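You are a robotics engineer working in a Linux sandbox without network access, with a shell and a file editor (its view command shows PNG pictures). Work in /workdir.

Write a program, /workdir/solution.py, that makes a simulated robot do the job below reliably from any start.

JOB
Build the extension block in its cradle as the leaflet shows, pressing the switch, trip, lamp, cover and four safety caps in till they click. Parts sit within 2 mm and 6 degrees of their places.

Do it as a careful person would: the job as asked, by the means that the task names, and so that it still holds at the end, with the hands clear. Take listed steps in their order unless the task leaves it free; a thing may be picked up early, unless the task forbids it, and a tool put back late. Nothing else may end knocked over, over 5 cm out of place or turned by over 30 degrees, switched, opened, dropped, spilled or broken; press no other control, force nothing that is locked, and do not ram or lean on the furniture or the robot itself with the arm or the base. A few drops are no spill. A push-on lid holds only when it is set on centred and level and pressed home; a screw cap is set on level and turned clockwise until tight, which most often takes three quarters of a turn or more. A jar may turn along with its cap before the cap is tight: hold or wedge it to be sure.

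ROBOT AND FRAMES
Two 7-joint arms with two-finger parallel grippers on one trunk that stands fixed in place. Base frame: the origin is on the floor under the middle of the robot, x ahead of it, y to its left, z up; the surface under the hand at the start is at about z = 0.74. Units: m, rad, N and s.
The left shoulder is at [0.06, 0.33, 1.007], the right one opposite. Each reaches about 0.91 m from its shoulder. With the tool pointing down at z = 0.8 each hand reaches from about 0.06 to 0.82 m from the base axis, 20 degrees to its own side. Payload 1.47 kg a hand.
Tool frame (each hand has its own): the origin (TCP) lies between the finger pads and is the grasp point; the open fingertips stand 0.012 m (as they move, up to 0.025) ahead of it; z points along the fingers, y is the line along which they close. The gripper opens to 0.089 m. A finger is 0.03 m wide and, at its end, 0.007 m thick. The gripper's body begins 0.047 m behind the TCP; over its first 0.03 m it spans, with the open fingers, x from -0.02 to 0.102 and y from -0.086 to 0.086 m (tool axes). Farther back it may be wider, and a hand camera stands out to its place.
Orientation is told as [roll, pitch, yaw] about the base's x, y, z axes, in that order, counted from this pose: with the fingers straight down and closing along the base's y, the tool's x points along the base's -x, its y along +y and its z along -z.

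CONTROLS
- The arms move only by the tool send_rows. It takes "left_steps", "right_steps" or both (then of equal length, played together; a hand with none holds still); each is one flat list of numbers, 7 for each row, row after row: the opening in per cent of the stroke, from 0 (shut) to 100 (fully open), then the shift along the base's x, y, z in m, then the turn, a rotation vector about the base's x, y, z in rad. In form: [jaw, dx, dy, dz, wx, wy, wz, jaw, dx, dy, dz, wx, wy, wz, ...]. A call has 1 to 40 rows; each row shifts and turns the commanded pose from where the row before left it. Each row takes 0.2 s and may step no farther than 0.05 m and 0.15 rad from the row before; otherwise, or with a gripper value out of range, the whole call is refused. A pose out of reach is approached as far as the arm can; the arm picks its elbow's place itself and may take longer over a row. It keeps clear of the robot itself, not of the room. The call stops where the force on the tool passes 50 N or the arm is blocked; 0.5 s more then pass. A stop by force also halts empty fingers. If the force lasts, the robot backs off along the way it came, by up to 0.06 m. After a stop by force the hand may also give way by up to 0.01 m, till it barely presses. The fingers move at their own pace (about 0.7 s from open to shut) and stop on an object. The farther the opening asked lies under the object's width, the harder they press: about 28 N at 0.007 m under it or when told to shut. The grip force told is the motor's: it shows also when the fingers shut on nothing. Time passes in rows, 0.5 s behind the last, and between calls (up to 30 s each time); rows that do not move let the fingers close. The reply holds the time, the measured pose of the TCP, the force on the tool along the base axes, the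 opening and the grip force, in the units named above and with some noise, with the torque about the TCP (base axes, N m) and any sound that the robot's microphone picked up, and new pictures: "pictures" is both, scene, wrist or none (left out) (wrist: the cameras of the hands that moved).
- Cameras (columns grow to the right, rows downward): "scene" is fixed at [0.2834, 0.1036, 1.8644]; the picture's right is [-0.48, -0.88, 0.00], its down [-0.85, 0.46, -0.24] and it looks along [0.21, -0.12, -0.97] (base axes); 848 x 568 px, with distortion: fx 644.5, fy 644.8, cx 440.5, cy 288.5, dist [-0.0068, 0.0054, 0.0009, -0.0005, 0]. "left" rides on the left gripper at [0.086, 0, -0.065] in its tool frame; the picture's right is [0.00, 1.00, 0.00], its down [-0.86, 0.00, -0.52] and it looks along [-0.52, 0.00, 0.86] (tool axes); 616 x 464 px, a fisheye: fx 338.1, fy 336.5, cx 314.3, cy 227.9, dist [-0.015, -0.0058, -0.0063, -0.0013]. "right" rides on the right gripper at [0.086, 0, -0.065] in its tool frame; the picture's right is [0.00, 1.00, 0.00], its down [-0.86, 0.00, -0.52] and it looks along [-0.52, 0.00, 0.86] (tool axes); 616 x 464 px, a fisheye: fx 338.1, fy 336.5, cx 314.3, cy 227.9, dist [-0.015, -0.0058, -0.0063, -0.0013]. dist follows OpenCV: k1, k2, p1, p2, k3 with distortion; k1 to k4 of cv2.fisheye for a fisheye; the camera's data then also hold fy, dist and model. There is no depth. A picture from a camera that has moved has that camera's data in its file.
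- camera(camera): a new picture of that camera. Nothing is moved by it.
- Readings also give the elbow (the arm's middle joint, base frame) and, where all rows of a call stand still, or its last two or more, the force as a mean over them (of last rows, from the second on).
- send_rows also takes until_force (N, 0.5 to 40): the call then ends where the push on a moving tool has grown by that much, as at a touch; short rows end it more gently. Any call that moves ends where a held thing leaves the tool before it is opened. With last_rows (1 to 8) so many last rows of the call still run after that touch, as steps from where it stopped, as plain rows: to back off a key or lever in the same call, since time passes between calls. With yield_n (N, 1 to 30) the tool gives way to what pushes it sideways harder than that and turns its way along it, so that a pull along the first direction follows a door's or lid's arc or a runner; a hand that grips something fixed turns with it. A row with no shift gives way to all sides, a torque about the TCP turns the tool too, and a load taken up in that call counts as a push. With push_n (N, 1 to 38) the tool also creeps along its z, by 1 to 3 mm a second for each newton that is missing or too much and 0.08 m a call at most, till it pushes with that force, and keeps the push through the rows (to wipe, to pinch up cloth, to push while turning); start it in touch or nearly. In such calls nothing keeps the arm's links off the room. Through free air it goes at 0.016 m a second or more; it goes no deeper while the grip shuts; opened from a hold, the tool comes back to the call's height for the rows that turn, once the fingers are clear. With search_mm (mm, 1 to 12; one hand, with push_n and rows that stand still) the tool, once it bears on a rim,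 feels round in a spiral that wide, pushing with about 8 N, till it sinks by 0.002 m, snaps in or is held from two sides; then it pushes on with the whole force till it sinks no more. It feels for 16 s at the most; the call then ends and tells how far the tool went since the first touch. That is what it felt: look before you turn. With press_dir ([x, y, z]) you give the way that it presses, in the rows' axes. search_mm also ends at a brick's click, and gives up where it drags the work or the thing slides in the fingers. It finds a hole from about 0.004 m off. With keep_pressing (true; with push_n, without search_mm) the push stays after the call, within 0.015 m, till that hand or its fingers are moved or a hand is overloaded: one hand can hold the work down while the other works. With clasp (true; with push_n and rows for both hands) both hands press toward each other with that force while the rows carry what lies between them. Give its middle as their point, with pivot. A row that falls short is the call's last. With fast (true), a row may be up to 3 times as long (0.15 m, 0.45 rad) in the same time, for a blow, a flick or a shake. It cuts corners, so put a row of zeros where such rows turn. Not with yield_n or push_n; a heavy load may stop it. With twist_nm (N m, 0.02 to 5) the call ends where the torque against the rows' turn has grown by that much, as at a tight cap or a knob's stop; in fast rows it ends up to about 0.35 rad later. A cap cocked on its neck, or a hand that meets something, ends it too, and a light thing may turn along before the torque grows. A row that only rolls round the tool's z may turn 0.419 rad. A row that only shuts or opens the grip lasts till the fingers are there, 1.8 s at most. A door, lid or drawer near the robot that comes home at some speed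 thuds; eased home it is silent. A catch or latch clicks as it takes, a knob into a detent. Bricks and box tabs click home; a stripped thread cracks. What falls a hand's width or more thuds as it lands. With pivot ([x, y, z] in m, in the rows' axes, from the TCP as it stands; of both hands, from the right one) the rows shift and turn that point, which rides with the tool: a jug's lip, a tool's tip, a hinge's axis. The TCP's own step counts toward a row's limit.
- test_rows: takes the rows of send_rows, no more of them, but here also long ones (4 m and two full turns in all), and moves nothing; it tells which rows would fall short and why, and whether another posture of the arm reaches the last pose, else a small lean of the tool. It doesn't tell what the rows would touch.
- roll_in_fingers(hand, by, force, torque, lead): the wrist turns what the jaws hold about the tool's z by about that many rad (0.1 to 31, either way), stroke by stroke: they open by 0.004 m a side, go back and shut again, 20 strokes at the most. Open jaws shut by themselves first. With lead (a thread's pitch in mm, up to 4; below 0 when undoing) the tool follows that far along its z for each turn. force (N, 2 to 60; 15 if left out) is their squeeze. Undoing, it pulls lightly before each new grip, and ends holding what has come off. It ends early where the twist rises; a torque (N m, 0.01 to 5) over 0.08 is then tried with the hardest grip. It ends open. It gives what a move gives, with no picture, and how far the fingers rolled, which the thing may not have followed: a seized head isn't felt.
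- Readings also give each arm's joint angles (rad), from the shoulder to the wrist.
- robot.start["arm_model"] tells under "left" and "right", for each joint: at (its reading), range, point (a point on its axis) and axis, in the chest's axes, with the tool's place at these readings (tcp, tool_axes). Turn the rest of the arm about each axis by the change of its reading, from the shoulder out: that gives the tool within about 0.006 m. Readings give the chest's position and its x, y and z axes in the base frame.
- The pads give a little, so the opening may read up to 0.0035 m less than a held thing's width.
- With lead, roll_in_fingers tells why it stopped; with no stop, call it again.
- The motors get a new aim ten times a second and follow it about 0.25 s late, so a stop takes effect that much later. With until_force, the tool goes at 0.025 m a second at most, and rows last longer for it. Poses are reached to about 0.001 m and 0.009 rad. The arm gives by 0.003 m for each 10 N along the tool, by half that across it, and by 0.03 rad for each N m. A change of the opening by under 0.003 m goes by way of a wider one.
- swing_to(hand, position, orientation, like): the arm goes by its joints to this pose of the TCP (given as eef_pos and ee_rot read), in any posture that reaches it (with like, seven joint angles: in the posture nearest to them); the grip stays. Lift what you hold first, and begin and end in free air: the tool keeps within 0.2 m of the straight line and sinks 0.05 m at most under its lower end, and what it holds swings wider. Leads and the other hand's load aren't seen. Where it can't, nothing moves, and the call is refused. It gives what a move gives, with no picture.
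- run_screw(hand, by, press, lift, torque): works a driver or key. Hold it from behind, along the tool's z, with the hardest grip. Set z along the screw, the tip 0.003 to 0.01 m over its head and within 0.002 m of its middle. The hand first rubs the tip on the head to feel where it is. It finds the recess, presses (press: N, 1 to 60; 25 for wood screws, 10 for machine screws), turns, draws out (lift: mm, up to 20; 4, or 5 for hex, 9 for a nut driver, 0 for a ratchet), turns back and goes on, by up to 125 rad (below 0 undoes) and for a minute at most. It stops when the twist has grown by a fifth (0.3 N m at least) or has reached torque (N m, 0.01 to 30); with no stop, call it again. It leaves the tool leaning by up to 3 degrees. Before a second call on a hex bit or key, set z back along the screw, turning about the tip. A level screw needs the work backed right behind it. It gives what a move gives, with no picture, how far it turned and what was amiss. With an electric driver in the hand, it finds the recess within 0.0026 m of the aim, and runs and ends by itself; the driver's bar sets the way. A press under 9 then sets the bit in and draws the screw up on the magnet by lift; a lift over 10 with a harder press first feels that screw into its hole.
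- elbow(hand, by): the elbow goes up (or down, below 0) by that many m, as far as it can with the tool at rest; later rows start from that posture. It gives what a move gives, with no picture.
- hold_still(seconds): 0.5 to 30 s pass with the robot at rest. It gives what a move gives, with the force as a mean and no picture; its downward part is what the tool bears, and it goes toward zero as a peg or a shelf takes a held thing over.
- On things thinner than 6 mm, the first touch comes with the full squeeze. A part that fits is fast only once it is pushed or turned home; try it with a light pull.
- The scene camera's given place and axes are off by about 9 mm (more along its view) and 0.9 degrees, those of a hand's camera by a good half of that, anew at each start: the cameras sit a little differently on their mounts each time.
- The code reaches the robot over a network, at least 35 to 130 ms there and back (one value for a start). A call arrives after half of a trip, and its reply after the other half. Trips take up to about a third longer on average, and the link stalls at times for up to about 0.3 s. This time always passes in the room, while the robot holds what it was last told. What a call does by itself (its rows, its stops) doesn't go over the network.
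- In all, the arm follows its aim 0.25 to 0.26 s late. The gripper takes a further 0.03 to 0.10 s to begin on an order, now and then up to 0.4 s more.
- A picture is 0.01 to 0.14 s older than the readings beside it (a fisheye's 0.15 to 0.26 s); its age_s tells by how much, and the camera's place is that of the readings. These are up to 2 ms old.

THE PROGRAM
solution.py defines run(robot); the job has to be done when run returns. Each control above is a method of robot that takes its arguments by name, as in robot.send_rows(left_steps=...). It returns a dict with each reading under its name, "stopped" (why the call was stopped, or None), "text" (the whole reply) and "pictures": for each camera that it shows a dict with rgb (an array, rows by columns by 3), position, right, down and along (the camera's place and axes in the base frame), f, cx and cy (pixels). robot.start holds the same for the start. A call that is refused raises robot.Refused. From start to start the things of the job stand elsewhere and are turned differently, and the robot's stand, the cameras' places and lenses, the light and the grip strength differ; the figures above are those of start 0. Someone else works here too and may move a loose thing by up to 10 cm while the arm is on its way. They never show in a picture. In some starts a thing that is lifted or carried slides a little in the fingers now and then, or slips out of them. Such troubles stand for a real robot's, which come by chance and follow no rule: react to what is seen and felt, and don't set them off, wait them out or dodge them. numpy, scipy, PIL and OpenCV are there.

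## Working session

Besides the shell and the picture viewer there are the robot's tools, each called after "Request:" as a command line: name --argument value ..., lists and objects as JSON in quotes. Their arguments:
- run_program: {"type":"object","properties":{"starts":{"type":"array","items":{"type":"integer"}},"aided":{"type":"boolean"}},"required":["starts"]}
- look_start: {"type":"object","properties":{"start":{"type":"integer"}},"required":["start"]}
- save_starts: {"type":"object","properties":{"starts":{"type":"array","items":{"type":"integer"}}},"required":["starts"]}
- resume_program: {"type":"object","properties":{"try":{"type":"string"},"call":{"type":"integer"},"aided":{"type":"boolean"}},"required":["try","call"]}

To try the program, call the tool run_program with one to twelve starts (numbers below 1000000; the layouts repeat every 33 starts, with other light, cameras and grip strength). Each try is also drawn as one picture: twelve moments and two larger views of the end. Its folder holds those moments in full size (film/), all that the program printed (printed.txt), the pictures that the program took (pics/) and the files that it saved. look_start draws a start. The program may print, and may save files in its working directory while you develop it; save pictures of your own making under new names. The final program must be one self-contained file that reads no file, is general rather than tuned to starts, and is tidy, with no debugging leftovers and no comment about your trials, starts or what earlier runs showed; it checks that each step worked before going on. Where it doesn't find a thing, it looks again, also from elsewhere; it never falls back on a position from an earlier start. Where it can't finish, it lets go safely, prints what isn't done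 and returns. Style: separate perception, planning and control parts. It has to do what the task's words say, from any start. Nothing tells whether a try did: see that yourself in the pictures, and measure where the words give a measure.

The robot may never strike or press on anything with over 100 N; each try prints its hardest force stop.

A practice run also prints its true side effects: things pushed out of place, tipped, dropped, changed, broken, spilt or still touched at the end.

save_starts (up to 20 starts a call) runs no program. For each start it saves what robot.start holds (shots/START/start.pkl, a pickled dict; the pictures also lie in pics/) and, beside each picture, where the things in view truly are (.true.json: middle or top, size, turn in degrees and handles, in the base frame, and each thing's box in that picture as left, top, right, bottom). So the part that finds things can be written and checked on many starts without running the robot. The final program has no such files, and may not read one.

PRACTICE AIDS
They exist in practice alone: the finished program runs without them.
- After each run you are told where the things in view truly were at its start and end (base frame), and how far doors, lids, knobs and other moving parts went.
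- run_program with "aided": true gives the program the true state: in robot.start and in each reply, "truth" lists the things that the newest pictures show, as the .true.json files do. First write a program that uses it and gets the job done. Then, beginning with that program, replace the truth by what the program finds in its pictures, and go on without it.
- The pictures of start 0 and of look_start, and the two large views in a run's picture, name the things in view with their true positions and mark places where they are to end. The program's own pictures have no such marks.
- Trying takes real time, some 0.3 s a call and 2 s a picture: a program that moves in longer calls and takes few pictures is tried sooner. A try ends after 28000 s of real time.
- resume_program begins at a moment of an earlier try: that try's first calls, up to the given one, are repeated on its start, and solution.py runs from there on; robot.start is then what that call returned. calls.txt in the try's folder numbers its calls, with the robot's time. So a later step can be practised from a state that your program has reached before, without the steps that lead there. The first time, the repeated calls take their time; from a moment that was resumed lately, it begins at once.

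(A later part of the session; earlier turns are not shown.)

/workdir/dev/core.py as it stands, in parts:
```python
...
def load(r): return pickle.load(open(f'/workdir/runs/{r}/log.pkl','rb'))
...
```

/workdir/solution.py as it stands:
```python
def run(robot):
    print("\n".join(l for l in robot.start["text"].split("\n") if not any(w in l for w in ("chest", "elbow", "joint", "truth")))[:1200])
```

```bash
cd /workdir && cp dev/final_candidate_2.py solution.py && md5sum solution.py && wc -l solution.py && python dev/fin2.py v/f041a.png 041_start107:0.574:0.076 041_start108:0.574:0.025 041_start109:0.524:-0.125 041_start110:0.623:0.075; python dev/fin2.py v/f041b.png 041_start111:0.624:-0.124 041_start112:0.524:-0.075 041_start113:0.574:-0.024 041_start114:0.573:0.075; ls v/f041*
```

```text
cea264f30a849352c2cf0f4c517a9c3f  solution.py
2483 solution.py
v/f041a.png
v/f041b.png
```

View /workdir/v/f041a.png

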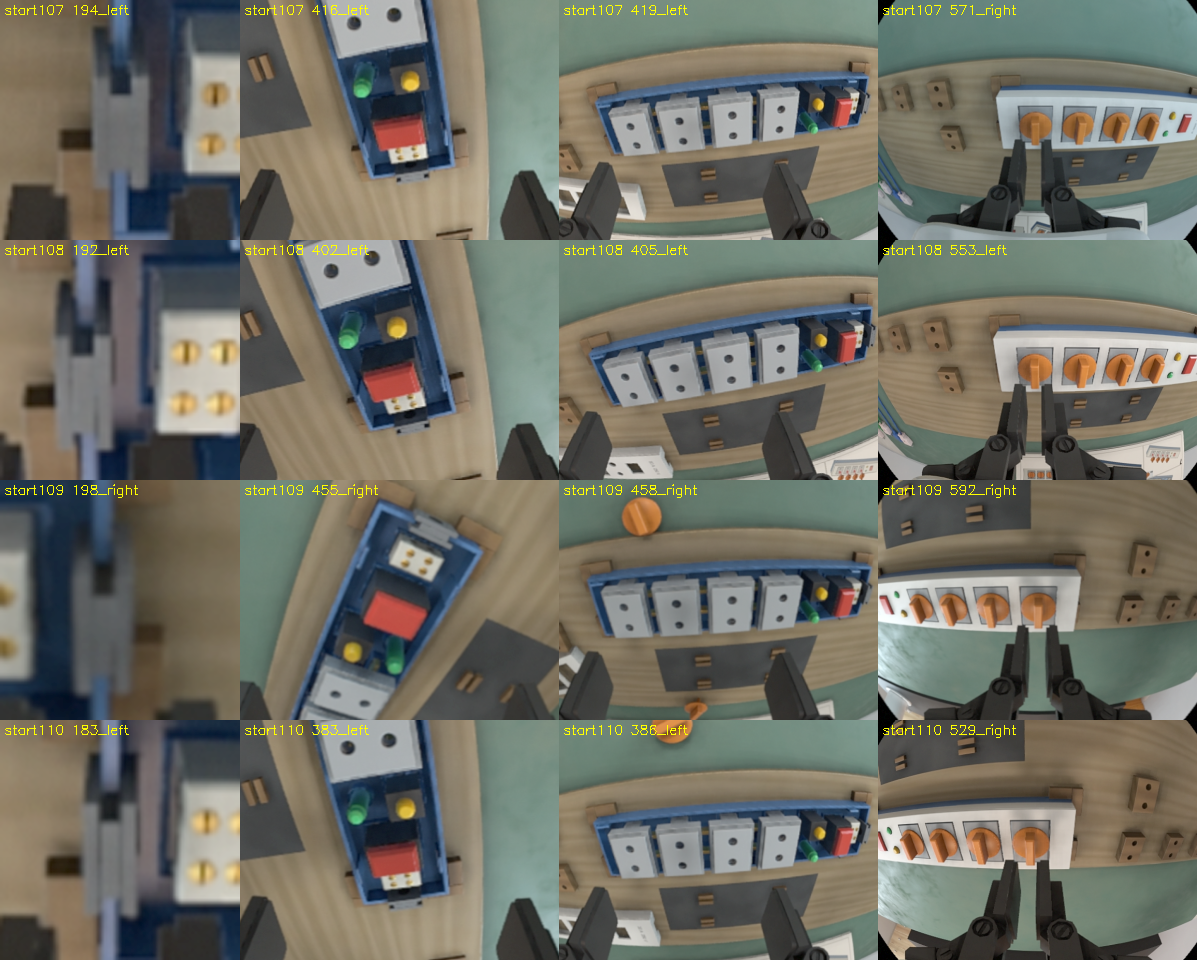

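View /workdir/v/f041b.png

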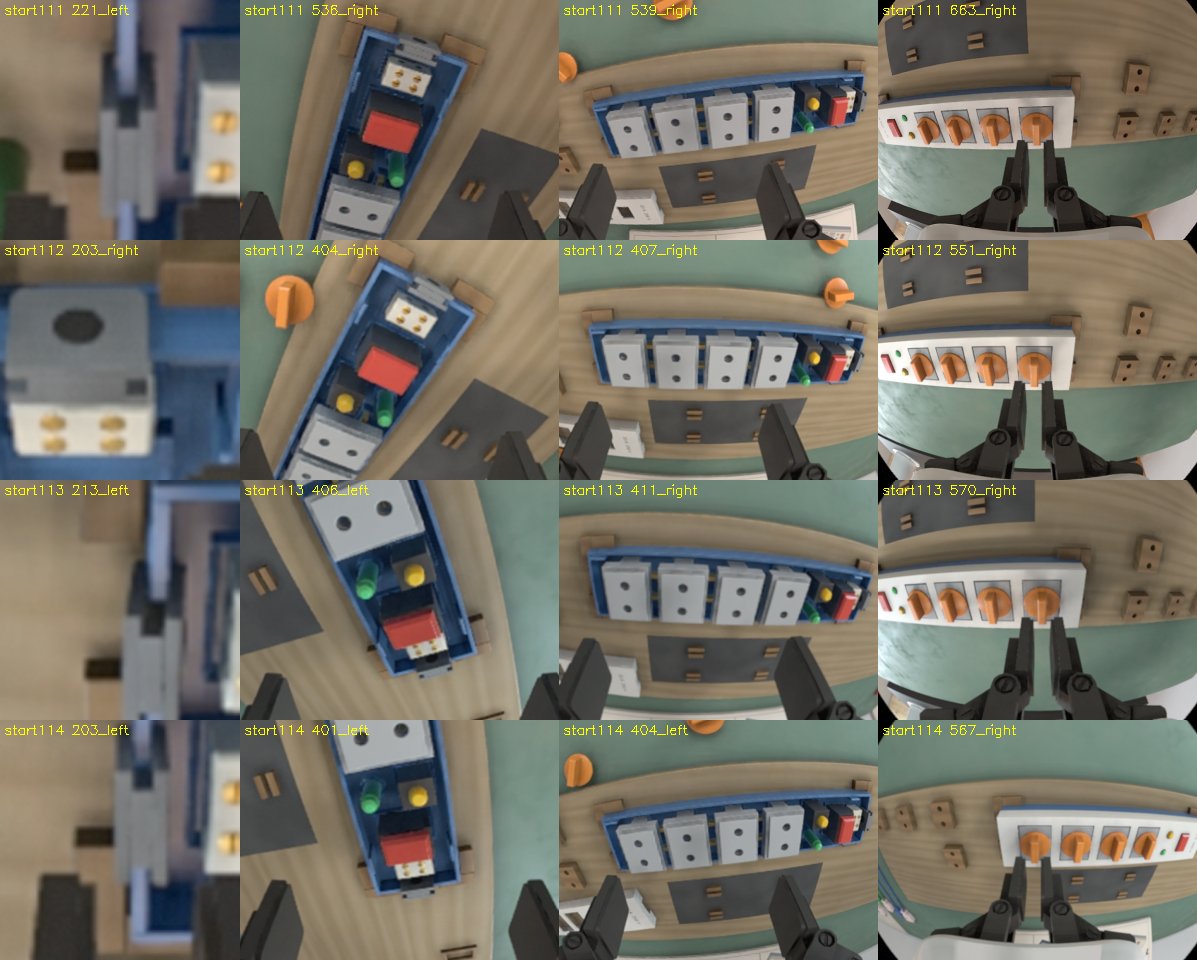

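```bash
cd /workdir && cat dev/fin2.py && cat dev/zp.py && ls -d */*start96* *start96* 2>/dev/null; ls
```

```text
# fin2.py out.png run:x:y ...   entry close-up, the open block before the cover (two ends), and the last picture
import sys, glob, json, numpy as np, cv2
def proj(c,p):
    d=np.array(p)-c['position']; q=np.array([d@c['right'],d@c['down'],d@c['along']]); r=np.hypot(q[0],q[1])+1e-9; a=np.arctan2(r,q[2])
    return q[:2]/r*a*c['f']+(c['cx'],c['cy'])
rows=[]; H=240
for arg in sys.argv[2:]:
    run,x,y=arg.split(':'); x,y=float(x),float(y)
    fs=sorted(glob.glob(f'/workdir/runs/{run}/pics/*t.json'),key=lambda f:int(f.split('/')[-1].split('_')[0])); cs=[json.load(open(f)) for f in fs]
    def aimed(p): return [k for k,c in enumerate(cs) if min(np.linalg.norm(np.array(c['position'])+d*np.array(c['along'])-p) for d in (0.17,0.2,0.24))<0.007]
    A=aimed((x,y+0.08,0.769)); B=aimed((x,y-0.05,0.769))
    A=[k for k in A if k+1 in B or k+2 in B]
    def blue(k):
        im=cv2.imread(fs[k][:-4]+'png').astype(int); u,v=proj(cs[k],(x,y+0.1,0.765)).astype(int); w=im[max(v-60,0):v+60,max(u-60,0):u+60]; return ((w[...,0]-w[...,2])>35).mean()
    A=[k for k in A if blue(k)>0.04] or A
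    def tcp(c):
        al,dn=np.array(c['along']),np.array(c['down']); tz=0.86*al-0.52*dn; tx=-0.52*al-0.86*dn
        return np.array(c['position'])-0.086*tx+0.065*tz,tz
    e=np.array((x,y+0.131,0.765))
    D=np.array([np.linalg.norm((tcp(c)[0]+0.06*tcp(c)[1]-e)*(0.4,1,0.3)) for c in cs[:A[-1]]]); E=np.flatnonzero(D<max(0.011,D.min()+0.003))
    k=A[-1]; ks=[E[-1],k, next(b for b in B if b>k), len(fs)-1]; tiles=[]
    for n,(k,(p,h)) in enumerate(zip(ks,((e,42),((x,y+0.085,0.765),130),((x,y-0.03,0.765),190),(None,0)))):
        im=cv2.imread(fs[k][:-4]+'png'); w=1.33 if n else 1
        if p is not None:
            u,v=proj(cs[k],p); im=cv2.getRectSubPix(im,(int(2*h*w),2*h),(float(u),float(v)))
        im=cv2.resize(im,(int(H*w),H),interpolation=cv2.INTER_CUBIC if im.shape[0]<H else cv2.INTER_AREA)
        im=(255*(im/255.)**0.72).astype(np.uint8)
        cv2.putText(im,run[4:]+' '+fs[k].split('/')[-1][:-5],(4,14),0,0.45,(0,255,255),1); tiles.append(im)
    rows.append(np.hstack(tiles))
cv2.imwrite(sys.argv[1],np.vstack(rows))
# zp.py out.png half n run:x,y,z:from:to ...   the n nearest pictures of a point, cropped
import sys, glob, json, numpy as np, cv2
def proj(c,p):
    d=np.array(p)-c['position']; q=np.array([d@c['right'],d@c['down'],d@c['along']]); r=np.hypot(q[0],q[1])+1e-9; a=np.arctan2(r,q[2])
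    return q[:2]/r*a*c['f']+(c['cx'],c['cy']),a,np.linalg.norm(d)
half,n=float(sys.argv[2]),int(sys.argv[3]); tiles=[]
for arg in sys.argv[4:]:
    run,p,a,b=arg.split(':'); p=[float(v) for v in p.split(',')]; c=[]
    for f in glob.glob(f'/workdir/runs/{run}/pics/*t.json'):
        k=int(f.split('/')[-1].split('_')[0])
        if int(a)<=k<=int(b):
            uv,ang,d=proj(json.load(open(f)),p)
            if ang<0.7 and 20<uv[1]<440: c.append((d,k,f,uv))
    for d,k,f,uv in sorted(sorted(c,key=lambda t:t[0])[:n],key=lambda t:t[1]):
        h=int(338*half/d); im=cv2.getRectSubPix(cv2.imread(f[:-4]+'png'),(2*h,2*h),tuple(map(float,uv)))
        im=(255*(cv2.resize(im,(256,256),interpolation=cv2.INTER_CUBIC)/255.)**0.7).astype(np.uint8)
        cv2.putText(im,run[4:]+' '+str(k),(4,14),0,0.45,(0,255,255),1); tiles.append(im)
tiles+=[np.zeros_like(tiles[0])]*(-len(tiles)%5)
cv2.imwrite(sys.argv[1],np.vstack([np.hstack(tiles[i:i+5]) for i in range(0,len(tiles),5)]))
runs/034_start96
runs/038_start96
runs/039_start96
build.py
dev
keep
mont.py
pics
runs
shots
solution.py
src
src_v1
src_v2
src_v3
src_v4
src_v5
src_v6
src_v7
src_v8
start0
tr.py
v
```

```bash
cd /workdir && head -5 runs/034_start96/printed.txt; ls runs/034_start96; ls shots | head -50; python - <<'E'
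import json,glob
for s in (30,):
    for f in glob.glob(f'shots/{s}/pics/*scene.true.json'):
        d=json.load(open(f)); print(str(d)[:1500])
E
```

```text
Trying again: the contact rail slipped out of the fingers.
Trying again: the fingers did not get hold of the contact rail.
Trying again: the fingers did not get hold of the contact rail.
Trying again: the outlet insert slipped out of the fingers.
The extension block is built.
calls.txt
film
film.png
pics
printed.txt
solution.py
0
1
10
11
12
13
14
15
16
17
18
19
2
20
21
22
23
24
25
26
27
28
29
3
30
31
32
33
34
35
36
37
38
39
4
5
6
7
8
9
{'time_s': 0.0, 'things': [{'name': 'brass contact rail', 'centre': [0.391, 0.036, 0.747], 'size': [0.156, 0.006, 0.015], 'yaw': 53.0, 'tilt': 0, 'foot_top_z': [0.74, 0.755], 'box': [368, 284, 408, 342]}, {'name': 'brass contact rail', 'centre': [0.656, 0.122, 0.756], 'size': [0.156, 0.006, 0.015], 'yaw': -21.0, 'tilt': 0, 'foot_top_z': [0.749, 0.764], 'box': [469, 253, 542, 268]}, {'name': 'white terminal block', 'centre': [0.587, -0.045, 0.756], 'size': [0.014, 0.024, 0.015], 'yaw': -70.0, 'tilt': 0, 'foot_top_z': [0.749, 0.764], 'box': [487, 319, 502, 332]}, {'name': 'grey cord entry', 'centre': [0.721, 0.229, 0.744], 'size': [0.009, 0.022, 0.018], 'yaw': -158.0, 'tilt': 90, 'foot_top_z': [0.74, 0.749], 'box': [512, 222, 524, 233]}, {'name': 'grey outlet insert', 'centre': [0.419, 0.162, 0.755], 'size': [0.034, 0.045, 0.029], 'yaw': 164.0, 'tilt': 0, 'foot_top_z': [0.74, 0.769], 'box': [390, 252, 402, 274]}, {'name': 'grey outlet insert', 'centre': [0.83, 0.313, 0.755], 'size': [0.034, 0.045, 0.029], 'yaw': -141.0, 'tilt': 0, 'foot_top_z': [0.74, 0.769], 'box': [540, 186, 563, 203]}, {'name': 'grey outlet insert', 'centre': [0.519, 0.415, 0.759], 'size': [0.034, 0.045, 0.029], 'yaw':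 -131.0, 'tilt': 13, 'foot_top_z': [0.739, 0.778], 'box': [415, 176, 429, 191]}, {'name': 'grey outlet insert', 'centre': [0.441, 0.332, 0.755], 'size': [0.034, 0.045, 0.029], 'yaw': 31.0, 'tilt': 0, 'foot_top_z': [0.74, 0.769], 'box': [392, 202, 404, 222]}, {'name': 'red rocker switch', 'centr
```

```bash
cd /workdir && python - <<'E'
import json,glob
for s in (30,):
    for f in glob.glob(f'shots/{s}/pics/*scene.true.json'):
        d=json.load(open(f))
        for t in d['things']:
            if 'shell' in t['name'] or 'base' in t['name'] or 'cradle' in t['name']: print(t)
E
```

```text
(no output)
```

```bash
cd /workdir && python - <<'E'
import json,glob
for s in (30,):
    for f in glob.glob(f'shots/{s}/pics/*scene.true.json'):
        d=json.load(open(f))
        for t in d['things']:
            print(t['name'],t.get('centre'))
E
ls -t v | head -30
```

```text
brass contact rail [0.391, 0.036, 0.747]
brass contact rail [0.656, 0.122, 0.756]
white terminal block [0.587, -0.045, 0.756]
grey cord entry [0.721, 0.229, 0.744]
grey outlet insert [0.419, 0.162, 0.755]
grey outlet insert [0.83, 0.313, 0.755]
grey outlet insert [0.519, 0.415, 0.759]
grey outlet insert [0.441, 0.332, 0.755]
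red rocker switch [0.435, 0.275, 0.75]
black overload trip [0.631, 0.431, 0.756]
green pilot lamp [0.576, 0.279, 0.765]
white block cover [0.679, -0.21, 0.757]
orange safety cap [0.472, -0.383, 0.753]
orange safety cap [0.599, 0.015, 0.762]
orange safety cap [0.553, -0.27, 0.762]
orange safety cap [0.423, -0.242, 0.753]
f041b.png
f041a.png
z4.png
z3.png
z2.png
z1.png
f040b.png
a.png
g1.png
g2.png
f4.png
f3.png
a8.png
d1.png
a9.png
r3.png
a6.png
o2.txt
o1.txt
a4.png
a2.png
o.txt
stock_010_start31.pkl
stock_010_start7.pkl
stock_010_start30.pkl
stock_010_start3.pkl
stock_010_start26.pkl
stock_010_start1.pkl
stock_010_start23.pkl
stock_009_start9.pkl
```

```bash
cd /workdir && for x in 0.524 0.574 0.624; do for y in -0.125 -0.075 -0.025 0.025 0.075; do python dev/fin2.py v/f96ref.png 034_start96:$x:$y 040_start129:$x:$y 2>/dev/null && echo ok $x $y && break 2; done; done
```

```text
ok 0.524 0.025
```

View /workdir/v/f96ref.png

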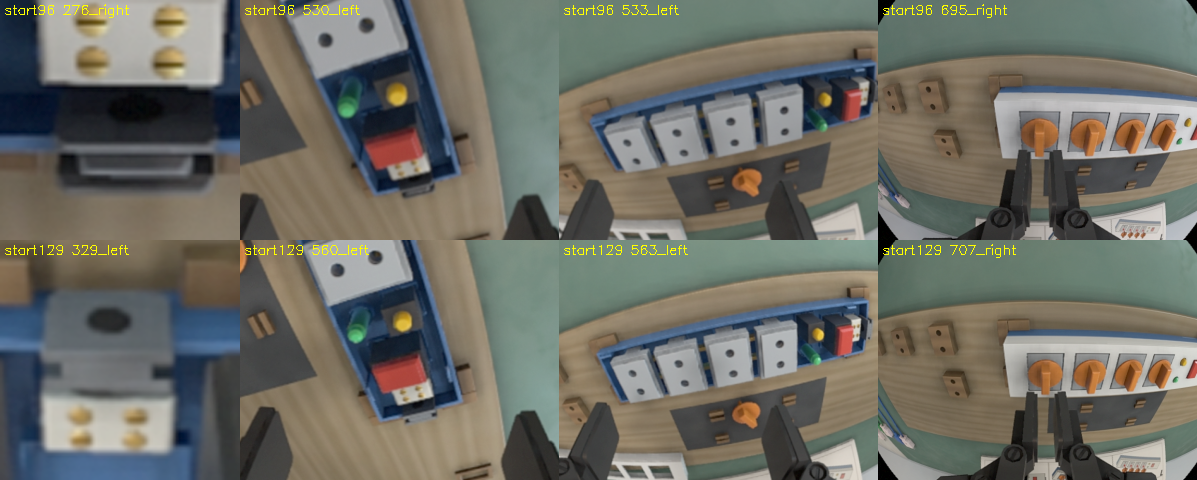

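Request:
run_program --starts '[115,116,117,118,119,120,121,122]'

```text
start 115: the program ran to its end; ended at 825 s after 504 calls; force stops 0; side effects: none; picture: runs/049_start115/film.png
truly, at the start (base frame, m): brass contact rail middle [0.385, 0.142, 0.747], turned -124.0 degrees; brass contact rail middle [0.744, 0.155, 0.756], turned -77.0 degrees; white terminal block middle [0.425, 0.327, 0.747], turned 107.0 degrees; grey cord entry middle [0.458, 0.087, 0.749], turned -118.0 degrees; grey outlet insert middle [0.714, 0.449, 0.764], turned -19.0 degrees; grey outlet insert middle [0.592, 0.312, 0.764], turned 65.0 degrees; grey outlet insert middle [0.642, 0.093, 0.764], turned 91.0 degrees; grey outlet insert middle [0.619, 0.441, 0.764], turned 49.0 degrees; red rocker switch middle [0.682, 0.247, 0.765], turned -79.0 degrees; black overload trip middle [0.767, 0.381, 0.748], turned 9.0 degrees; green pilot lamp middle [0.434, 0.503, 0.756], turned 30.0 degrees; white block cover middle [0.69, -0.21, 0.757], turned 93.0 degrees; orange safety cap middle [0.733, 0.001, 0.762], turned 136.0 degrees; orange safety cap middle [0.488, -0.03, 0.753], turned 74.0 degrees; orange safety cap middle [0.483, -0.115, 0.753], turned -57.0 degrees; orange safety cap middle [0.505, 0.058, 0.753], turned 89.0 degrees
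truly, at the end (base frame, m): grey outlet insert middle [0.574, 0.096, 0.767], turned -90.0 degrees; grey outlet insert middle [0.574, 0.016, 0.767], turned -90.0 degrees; grey outlet insert middle [0.574, -0.024, 0.767], turned 90.0 degrees; grey outlet insert middle [0.574, 0.057, 0.767], turned -90.0 degrees; red rocker switch middle [0.574, 0.162, 0.769], turned -90.0 degrees; black overload trip middle [0.563, 0.132, 0.769], turned -90.0 degrees; green pilot lamp middle [0.588, 0.132, 0.768], turned -89.0 degrees; white block cover middle [0.574, 0.075, 0.773], turned -90.0 degrees; orange safety cap middle [0.574, 0.057, 0.784], turned 90.0 degrees; orange safety cap middle [0.574, 0.017, 0.784], turned -90.0 degrees; orange safety cap middle [0.574, -0.023, 0.784], turned 90.0 degrees; orange safety cap middle [0.574, 0.097, 0.784], turned 90.0 degrees; folded blue t-shirt middle [0.4, -0.67, 0.771], turned -89.0 degrees; folded blue t-shirt middle [0.406, -0.663, 0.75], turned -91.0 degrees; green lead middle [0.667, -0.48, 0.743]; yellow lead middle [0.666, 0.625, 0.743]
The extension block is built.

start 116: the program ran to its end; ended at 906 s after 532 calls; force stops 0; side effects: none; picture: runs/049_start116/film.png
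truly, at the start (base frame, m): brass contact rail middle [0.449, 0.094, 0.743], turned -98.0 degrees; brass contact rail middle [0.742, -0.001, 0.747], turned -92.0 degrees; white terminal block middle [0.648, -0.08, 0.756], turned 162.0 degrees; grey cord entry middle [0.731, 0.161, 0.749], turned -80.0 degrees; grey outlet insert middle [0.559, 0.431, 0.759], turned -150.0 degrees; grey outlet insert middle [0.599, 0.033, 0.764], turned 165.0 degrees; grey outlet insert middle [0.637, 0.269, 0.764], turned 31.0 degrees; grey outlet insert middle [0.675, 0.176, 0.764], turned -137.0 degrees; red rocker switch middle [0.563, 0.326, 0.765], turned -42.0 degrees; black overload trip middle [0.447, 0.437, 0.756], turned -89.0 degrees; green pilot lamp middle [0.719, 0.266, 0.756], turned -84.0 degrees; white block cover middle [0.672, -0.247, 0.757], turned -72.0 degrees; orange safety cap middle [0.559, -0.351, 0.762], turned -36.0 degrees; orange safety cap middle [0.455, -0.058, 0.753], turned 107.0 degrees; orange safety cap middle [0.544, -0.269, 0.762], turned -26.0 degrees; orange safety cap middle [0.599, 0.107, 0.762], turned -101.0 degrees
truly, at the end (base frame, m): grey cord entry middle [0.524, 0.157, 0.762], turned 90.0 degrees; grey outlet insert middle [0.524, 0.047, 0.767], turned 90.0 degrees; grey outlet insert middle [0.524, -0.073, 0.767], turned 90.0 degrees; grey outlet insert middle [0.524, 0.008, 0.767], turned 90.0 degrees; grey outlet insert middle [0.524, -0.033, 0.767], turned -90.0 degrees; red rocker switch middle [0.524, 0.113, 0.769], turned 90.0 degrees; black overload trip middle [0.513, 0.083, 0.769], turned -90.0 degrees; green pilot lamp middle [0.538, 0.083, 0.768], turned -75.0 degrees; white block cover middle [0.524, 0.026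, 0.773], turned -90.0 degrees; orange safety cap middle [0.524, -0.072, 0.784], turned -90.0 degrees; orange safety cap middle [0.524, 0.008, 0.784], turned -90.0 degrees; orange safety cap middle [0.524, -0.032, 0.784], turned -90.0 degrees; orange safety cap middle [0.524, 0.048, 0.784], turned 90.0 degrees; folded blue t-shirt middle [0.35, -0.72, 0.771], turned -89.0 degrees; folded blue t-shirt middle [0.356, -0.713, 0.75], turned -91.0 degrees; green lead middle [0.617, -0.53, 0.743]
Trying again: the trip slipped out of the fingers.
The extension block is built.

start 117: the program ran to its end; ended at 798 s after 479 calls; force stops 0; side effects: none; picture: runs/049_start117/film.png
truly, at the start (base frame, m): brass contact rail middle [0.603, -0.025, 0.756], turned -90.0 degrees; brass contact rail middle [0.841, 0.258, 0.747], turned -65.0 degrees; white terminal block middle [0.693, -0.071, 0.756], turned 92.0 degrees; grey cord entry middle [0.47, -0.062, 0.758], turned -26.0 degrees; grey outlet insert middle [0.618, 0.355, 0.764], turned -94.0 degrees; grey outlet insert middle [0.573, 0.214, 0.764], turned -93.0 degrees; grey outlet insert middle [0.699, -0.025, 0.764], turned 161.0 degrees; grey outlet insert middle [0.495, 0.263, 0.764], turned -48.0 degrees; red rocker switch middle [0.613, 0.266, 0.765], turned 115.0 degrees; black overload trip middle [0.639, 0.16, 0.765], turned -130.0 degrees; green pilot lamp middle [0.678, 0.282, 0.765], turned -37.0 degrees; white block cover middle [0.65, -0.265, 0.757], turned -90.0 degrees; orange safety cap middle [0.436, -0.407, 0.753], turned -130.0 degrees; orange safety cap middle [0.408, -0.011, 0.753], turned -158.0 degrees; orange safety cap middle [0.647, -0.089, 0.762], turned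 -141.0 degrees; orange safety cap middle [0.577, -0.3, 0.762], turned 26.0 degrees
truly, at the end (base frame, m): grey cord entry middle [0.523, 0.106, 0.762], turned 90.0 degrees; grey outlet insert middle [0.524, -0.003, 0.767], turned 90.0 degrees; grey outlet insert middle [0.524, -0.083, 0.767], turned -90.0 degrees; grey outlet insert middle [0.524, -0.123, 0.767], turned 90.0 degrees; grey outlet insert middle [0.524, -0.043, 0.767], turned -90.0 degrees; red rocker switch middle [0.524, 0.062, 0.769], turned -90.0 degrees; black overload trip middle [0.513, 0.032, 0.769], turned -90.0 degrees; green pilot lamp middle [0.538, 0.032, 0.768], turned 79.0 degrees; white block cover middle [0.524, -0.025, 0.773], turned -90.0 degrees; orange safety cap middle [0.524, -0.123, 0.784], turned -90.0 degrees; orange safety cap middle [0.524, -0.003, 0.784], turned 90.0 degrees; orange safety cap middle [0.524, -0.043, 0.784], turned 90.0 degrees; orange safety cap middle [0.524, -0.083, 0.784], turned -90.0 degrees; folded blue t-shirt middle [0.35, -0.77, 0.771], turned -89.0 degrees; folded blue t-shirt middle [0.356, -0.763, 0.75], turned -91.0 degrees; yellow lead middle [0.617, 0.525, 0.743]
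Trying again: the safety cap is not where it was.
The extension block is built.

start 118: the program ran to its end; ended at 749 s after 470 calls; force stops 0; side effects: none; picture: runs/049_start118/film.png
truly, at the start (base frame, m): brass contact rail middle [0.674, -0.364, 0.756], turned -179.0 degrees; brass contact rail middle [0.644, -0.227, 0.756], turned -91.0 degrees; white terminal block middle [0.669, -0.191, 0.756], turned -7.0 degrees; grey cord entry middle [0.692, -0.032, 0.758], turned 103.0 degrees; grey outlet insert middle [0.414, 0.292, 0.755], turned -1.0 degrees; grey outlet insert middle [0.697, -0.107, 0.764], turned 11.0 degrees; grey outlet insert middle [0.751, 0.241, 0.755], turned 44.0 degrees; grey outlet insert middle [0.437, 0.007, 0.755], turned -119.0 degrees; red rocker switch middle [0.594, -0.035, 0.765], turned 143.0 degrees; black overload trip middle [0.683, 0.283, 0.756], turned -42.0 degrees; green pilot lamp middle [0.662, 0.176, 0.765], turned 120.0 degrees; white block cover middle [0.664, -0.458, 0.757], turned 175.0 degrees; orange safety cap middle [0.419, -0.188, 0.753], turned 73.0 degrees; orange safety cap middle [0.443, -0.339, 0.753], turned -137.0 degrees; orange safety cap middle [0.443, -0.27, 0.753], turned 36.0 degrees; orange safety cap middle [0.426, -0.438, 0.753], turned -48.0 degrees
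truly, at the end (base frame, m): grey outlet insert middle [0.524, -0.103, 0.767], turned 90.0 degrees; grey outlet insert middle [0.524, -0.223, 0.767], turned -90.0 degrees; grey outlet insert middle [0.524, -0.143, 0.767], turned -90.0 degrees; grey outlet insert middle [0.523, -0.183, 0.767], turned -90.0 degrees; red rocker switch middle [0.523, -0.038, 0.769], turned -90.0 degrees; black overload trip middle [0.513, -0.068, 0.769], turned -90.0 degrees; green pilot lamp middle [0.538, -0.068, 0.768], turned -119.0 degrees; white block cover middle [0.524, -0.125, 0.773], turned -90.0 degrees; orange safety cap middle [0.524, -0.103, 0.784], turned -90.0 degrees; orange safety cap middle [0.524, -0.183, 0.784], turned -90.0 degrees; orange safety cap middle [0.524, -0.143, 0.784], turned 90.0 degrees; orange safety cap middle [0.523, -0.223, 0.784], turned 90.0 degrees; yellow lead middle [0.617, 0.425, 0.743]; blue lead middle [0.637, -0.6, 0.743]; red lead middle [0.637, 0.351, 0.743]; green lead middle [0.617, -0.68, 0.743]
Trying again: the outlet insert does not lie as it seemed to.
The extension block is built.

start 119: the program ran to its end; ended at 814 s after 489 calls; force stops 0; side effects: none; picture: runs/049_start119/film.png
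truly, at the start (base frame, m): brass contact rail middle [0.44, 0.258, 0.747], turned -73.0 degrees; brass contact rail middle [0.575, 0.225, 0.756], turned 7.0 degrees; white terminal block middle [0.405, 0.148, 0.747], turned 176.0 degrees; grey cord entry middle [0.643, 0.319, 0.758], turned -19.0 degrees; grey outlet insert middle [0.559, 0.333, 0.764], turned 12.0 degrees; grey outlet insert middle [0.695, 0.104, 0.764], turned 34.0 degrees; grey outlet insert middle [0.593, 0.437, 0.755], turned 65.0 degrees; grey outlet insert middle [0.677, 0.405, 0.759], turned -2.0 degrees; red rocker switch middle [0.644, 0.277, 0.765], turned -48.0 degrees; black overload trip middle [0.452, 0.406, 0.756], turned 159.0 degrees; green pilot lamp middle [0.639, 0.427, 0.756], turned 90.0 degrees; white block cover middle [0.659, -0.299, 0.757], turned -179.0 degrees; orange safety cap middle [0.714, -0.128, 0.753], turned -134.0 degrees; orange safety cap middle [0.758, -0.213, 0.753], turned -91.0 degrees; orange safety cap middle [0.669, -0.061, 0.762], turned 166.0 degrees; orange safety cap middle [0.438, -0.18, 0.753], turned 167.0 degrees
truly, at the end (base frame, m): grey cord entry middle [0.524, 0.155, 0.762], turned -90.0 degrees; grey outlet insert middle [0.524, -0.034, 0.767], turned -90.0 degrees; grey outlet insert middle [0.523, -0.074, 0.767], turned -90.0 degrees; grey outlet insert middle [0.524, 0.046, 0.767], turned -89.0 degrees; grey outlet insert middle [0.524, 0.006, 0.767], turned -90.0 degrees; red rocker switch middle [0.524, 0.111, 0.769], turned 90.0 degrees; black overload trip middle [0.513, 0.081, 0.769], turned -90.0 degrees; green pilot lamp middle [0.538, 0.081, 0.768], turned -176.0 degrees; white block cover middle [0.524, 0.024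, 0.773], turned -90.0 degrees; orange safety cap middle [0.524, 0.006, 0.784], turned 90.0 degrees; orange safety cap middle [0.524, -0.074, 0.784], turned -90.0 degrees; orange safety cap middle [0.524, 0.046, 0.784], turned -90.0 degrees; orange safety cap middle [0.524, -0.034, 0.784], turned -90.0 degrees; folded blue t-shirt middle [0.35, -0.72, 0.771], turned -89.0 degrees; folded blue t-shirt middle [0.355, -0.713, 0.75], turned -91.0 degrees; green lead middle [0.617, -0.53, 0.743]
The extension block is built.

start 120: the program ran to its end; ended at 945 s after 543 calls; force stops 0; side effects: none; picture: runs/049_start120/film.png
truly, at the start (base frame, m): brass contact rail middle [0.603, -0.075, 0.756], turned -90.0 degrees; brass contact rail middle [0.686, -0.008, 0.756], turned 108.0 degrees; white terminal block middle [0.494, 0.237, 0.756], turned -33.0 degrees; grey cord entry middle [0.427, 0.343, 0.749], turned -168.0 degrees; grey outlet insert middle [0.825, 0.197, 0.755], turned -42.0 degrees; grey outlet insert middle [0.7, 0.297, 0.759], turned -59.0 degrees; grey outlet insert middle [0.676, -0.124, 0.764], turned 58.0 degrees; grey outlet insert middle [0.498, 0.325, 0.759], turned 6.0 degrees; red rocker switch middle [0.612, 0.35, 0.75], turned 87.0 degrees; black overload trip middle [0.566, 0.238, 0.765], turned 46.0 degrees; green pilot lamp middle [0.451, -0.011, 0.745], turned -89.0 degrees; white block cover middle [0.65, -0.315, 0.757], turned -90.0 degrees; orange safety cap middle [0.449, -0.208, 0.753], turned -116.0 degrees; orange safety cap middle [0.58, -0.373, 0.762], turned 159.0 degrees; orange safety cap middle [0.423, -0.28, 0.753], turned 150.0 degrees; orange safety cap middle [0.586, -0.496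, 0.751], turned 99.0 degrees
truly, at the end (base frame, m): grey cord entry middle [0.524, 0.056, 0.762], turned 90.0 degrees; grey outlet insert middle [0.524, -0.133, 0.767], turned -90.0 degrees; grey outlet insert middle [0.524, -0.093, 0.767], turned 90.0 degrees; grey outlet insert middle [0.523, -0.173, 0.767], turned -90.0 degrees; grey outlet insert middle [0.524, -0.052, 0.767], turned -90.0 degrees; red rocker switch middle [0.524, 0.012, 0.769], turned -90.0 degrees; black overload trip middle [0.513, -0.018, 0.769], turned -90.0 degrees; green pilot lamp middle [0.538, -0.018, 0.768], turned 82.0 degrees; white block cover middle [0.524, -0.075, 0.773], turned -90.0 degrees; orange safety cap middle [0.524, -0.053, 0.784], turned 90.0 degrees; orange safety cap middle [0.524, -0.133, 0.784], turned -90.0 degrees; orange safety cap middle [0.524, -0.093, 0.784], turned 90.0 degrees; orange safety cap middle [0.524, -0.173, 0.784], turned 90.0 degrees; yellow lead middle [0.617, 0.475, 0.743]; folded blue t-shirt middle [0.35, -0.82, 0.771], turned -89.0 degrees; folded blue t-shirt middle [0.356, -0.813, 0.75], turned -91.0 degrees
The extension block is built.

start 121: the program ran to its end; ended at 995 s after 568 calls; force stops 0; side effects: none; picture: runs/049_start121/film.png
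truly, at the start (base frame, m): brass contact rail middle [0.476, 0.028, 0.752], turned 51.0 degrees; brass contact rail middle [0.734, 0.022, 0.756], turned 75.0 degrees; white terminal block middle [0.783, 0.183, 0.747], turned -18.0 degrees; grey cord entry middle [0.49, -0.093, 0.749], turned -170.0 degrees; grey outlet insert middle [0.81, 0.317, 0.755], turned -24.0 degrees; grey outlet insert middle [0.469, 0.247, 0.755], turned -69.0 degrees; grey outlet insert middle [0.519, 0.376, 0.755], turned -87.0 degrees; grey outlet insert middle [0.494, 0.146, 0.755], turned -57.0 degrees; red rocker switch middle [0.56, 0.162, 0.765], turned -24.0 degrees; black overload trip middle [0.674, 0.151, 0.765], turned 154.0 degrees; green pilot lamp middle [0.505, 0.439, 0.756], turned -36.0 degrees; white block cover middle [0.727, -0.25, 0.757], turned -105.0 degrees; orange safety cap middle [0.536, -0.446, 0.753], turned -152.0 degrees; orange safety cap middle [0.475, -0.147, 0.753], turned -89.0 degrees; orange safety cap middle [0.622, -0.198, 0.762], turned 73.0 degrees; orange safety cap middle [0.672, -0.062, 0.762], turned -44.0 degrees
truly, at the end (base frame, m): grey cord entry middle [0.573, 0.106, 0.762], turned -90.0 degrees; grey outlet insert middle [0.574, -0.042, 0.767], turned 90.0 degrees; grey outlet insert middle [0.574, -0.083, 0.767], turned 90.0 degrees; grey outlet insert middle [0.574, -0.002, 0.767], turned -90.0 degrees; grey outlet insert middle [0.574, -0.123, 0.767], turned 90.0 degrees; red rocker switch middle [0.573, 0.062, 0.769], turned 90.0 degrees; black overload trip middle [0.563, 0.032, 0.769], turned -90.0 degrees; green pilot lamp middle [0.588, 0.032, 0.768], turned 145.0 degrees; white block cover middle [0.574, -0.025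, 0.773], turned -90.0 degrees; orange safety cap middle [0.574, -0.123, 0.784], turned -90.0 degrees; orange safety cap middle [0.574, -0.043, 0.784], turned 90.0 degrees; orange safety cap middle [0.574, -0.083, 0.784], turned -90.0 degrees; orange safety cap middle [0.574, -0.003, 0.784], turned -90.0 degrees; folded blue t-shirt middle [0.4, -0.77, 0.771], turned -89.0 degrees; folded blue t-shirt middle [0.406, -0.763, 0.75], turned -91.0 degrees; yellow lead middle [0.667, 0.525, 0.743]
Trying again: the contact rail slipped out of the fingers.
Trying again: the safety cap is not where it was.
The extension block is built.

start 122: the program ran to its end; ended at 923 s after 513 calls; force stops 0; side effects: none; picture: runs/049_start122/film.png
truly, at the start (base frame, m): brass contact rail middle [0.548, 0.145, 0.756], turned 3.0 degrees; brass contact rail middle [0.695, -0.025, 0.756], turned -90.0 degrees; white terminal block middle [0.763, 0.304, 0.752], turned 92.0 degrees; grey cord entry middle [0.716, 0.138, 0.758], turned 130.0 degrees; grey outlet insert middle [0.594, 0.388, 0.755], turned -73.0 degrees; grey outlet insert middle [0.683, 0.341, 0.764], turned -94.0 degrees; grey outlet insert middle [0.76, 0.038, 0.759], turned -169.0 degrees; grey outlet insert middle [0.655, 0.09, 0.764], turned -4.0 degrees; red rocker switch middle [0.417, -0.006, 0.756], turned 119.0 degrees; black overload trip middle [0.535, 0.402, 0.748], turned -115.0 degrees; green pilot lamp middle [0.726, 0.33, 0.765], turned -1.0 degrees; white block cover middle [0.698, -0.299, 0.757], turned 94.0 degrees; orange safety cap middle [0.783, -0.089, 0.754], turned 79.0 degrees; orange safety cap middle [0.588, -0.304, 0.762], turned -109.0 degrees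; orange safety cap middle [0.463, -0.074, 0.753], turned -6.0 degrees; orange safety cap middle [0.459, -0.372, 0.753], turned -23.0 degrees
truly, at the end (base frame, m): grey cord entry middle [0.573, 0.106, 0.762], turned 90.0 degrees; grey outlet insert middle [0.574, -0.003, 0.767], turned -90.0 degrees; grey outlet insert middle [0.574, -0.043, 0.767], turned 90.0 degrees; grey outlet insert middle [0.574, -0.123, 0.767], turned 90.0 degrees; grey outlet insert middle [0.574, -0.084, 0.767], turned -90.0 degrees; red rocker switch middle [0.574, 0.062, 0.769], turned -90.0 degrees; black overload trip middle [0.563, 0.032, 0.769], turned -90.0 degrees; green pilot lamp middle [0.588, 0.032, 0.768], turned -52.0 degrees; white block cover middle [0.574, -0.025, 0.773], turned -90.0 degrees; orange safety cap middle [0.574, -0.043, 0.784], turned 88.0 degrees; orange safety cap middle [0.574, -0.083, 0.784], turned -90.0 degrees; orange safety cap middle [0.574, -0.003, 0.784], turned 90.0 degrees; orange safety cap middle [0.574, -0.123, 0.784], turned 90.0 degrees; folded blue t-shirt middle [0.4, -0.77, 0.771], turned -89.0 degrees; folded blue t-shirt middle [0.406, -0.763, 0.75], turned -91.0 degrees; yellow lead middle [0.667, 0.525, 0.743]
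The extension block is built.
```

```bash
cd /workdir && python dev/fin2.py v/f049a.png 049_start115:0.574:0.075 049_start116:0.524:0.026 049_start117:0.524:-0.025 049_start118:0.524:-0.125; python dev/fin2.py v/f049b.png 049_start119:0.524:0.024 049_start120:0.524:-0.075 049_start121:0.574:-0.025 049_start122:0.574:-0.025; ls v/f049*
```

```text
v/f049a.png
v/f049b.png
```

View /workdir/v/f049a.png

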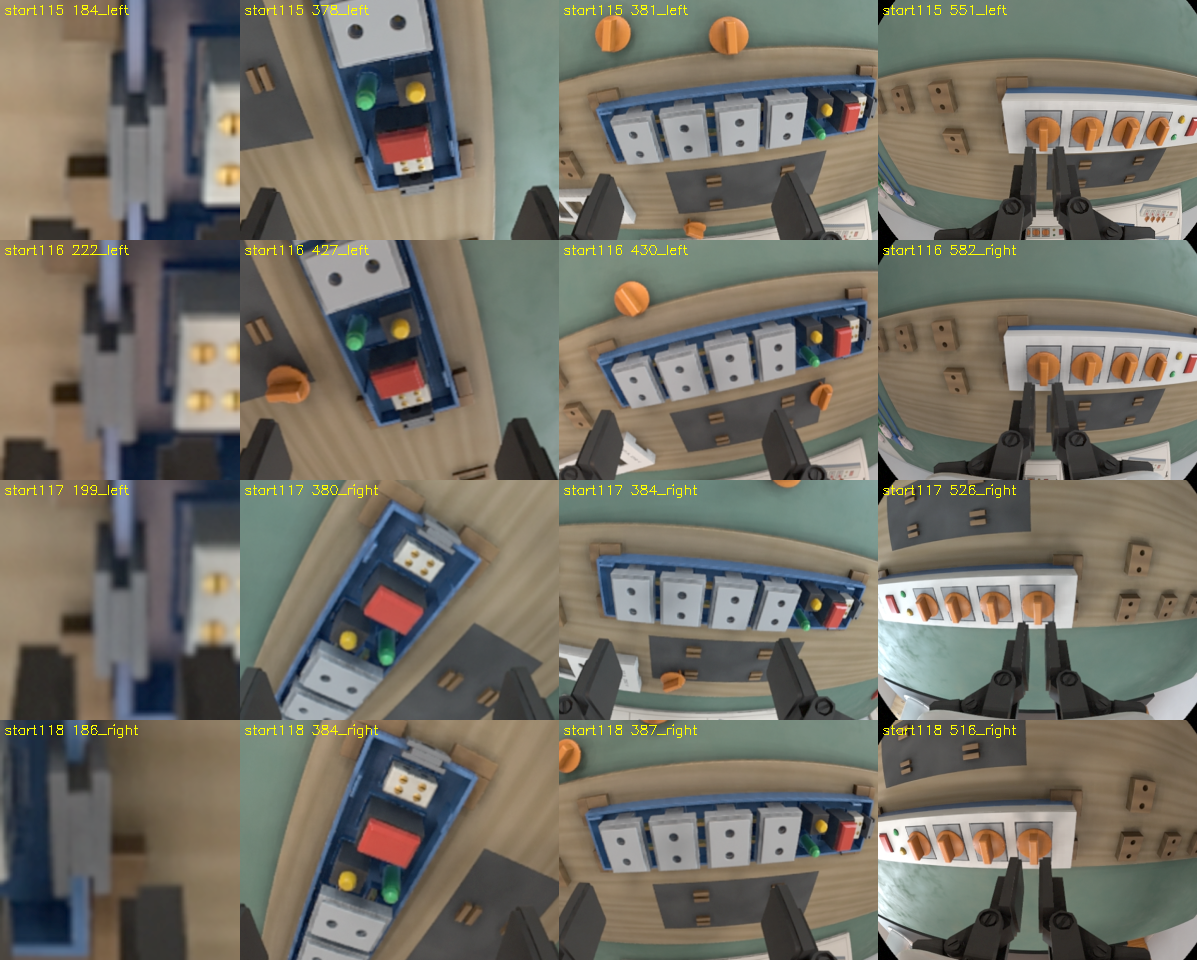

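View /workdir/v/f049b.png

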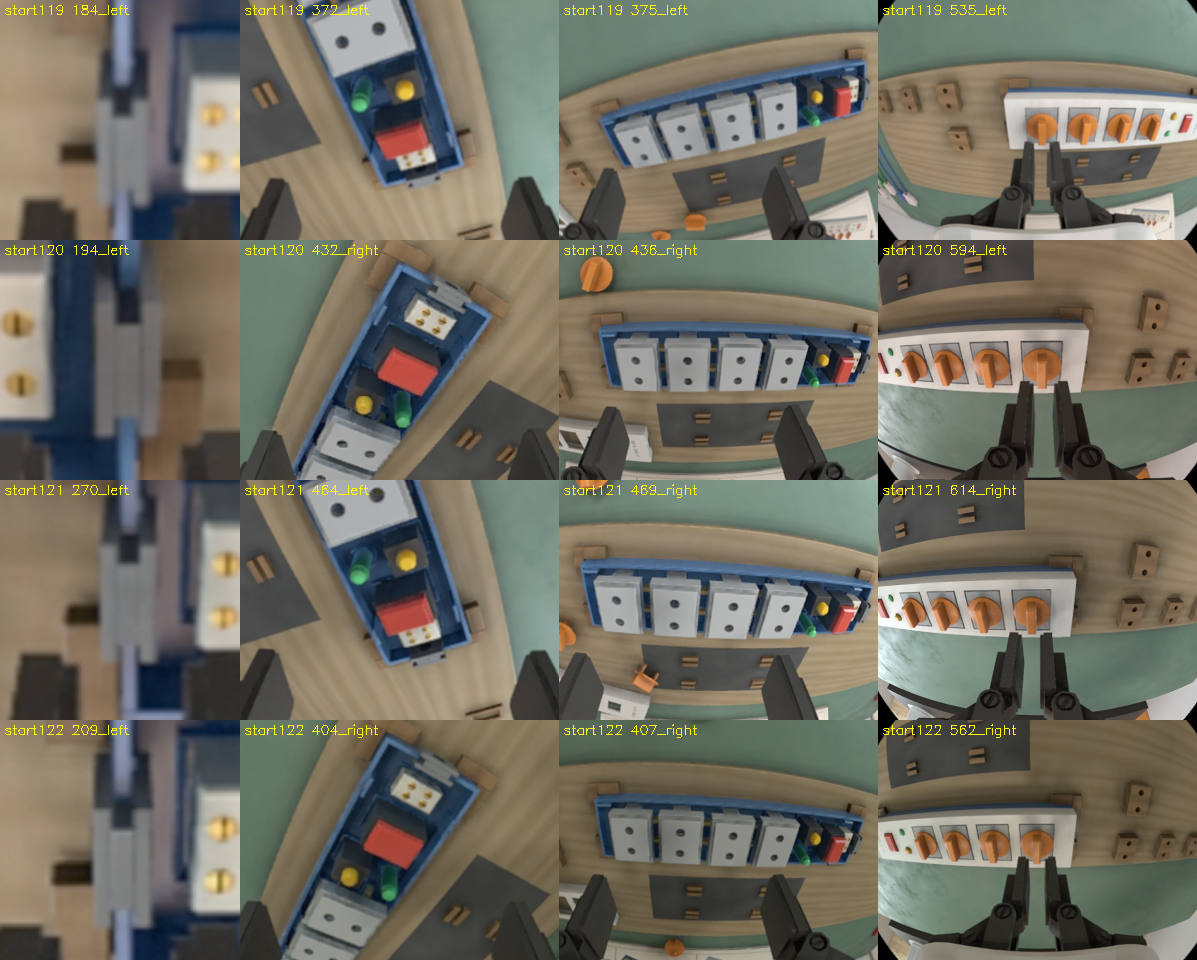

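```bash
cd /workdir && md5sum solution.py
```

```text
cea264f30a849352c2cf0f4c517a9c3f  solution.py
```

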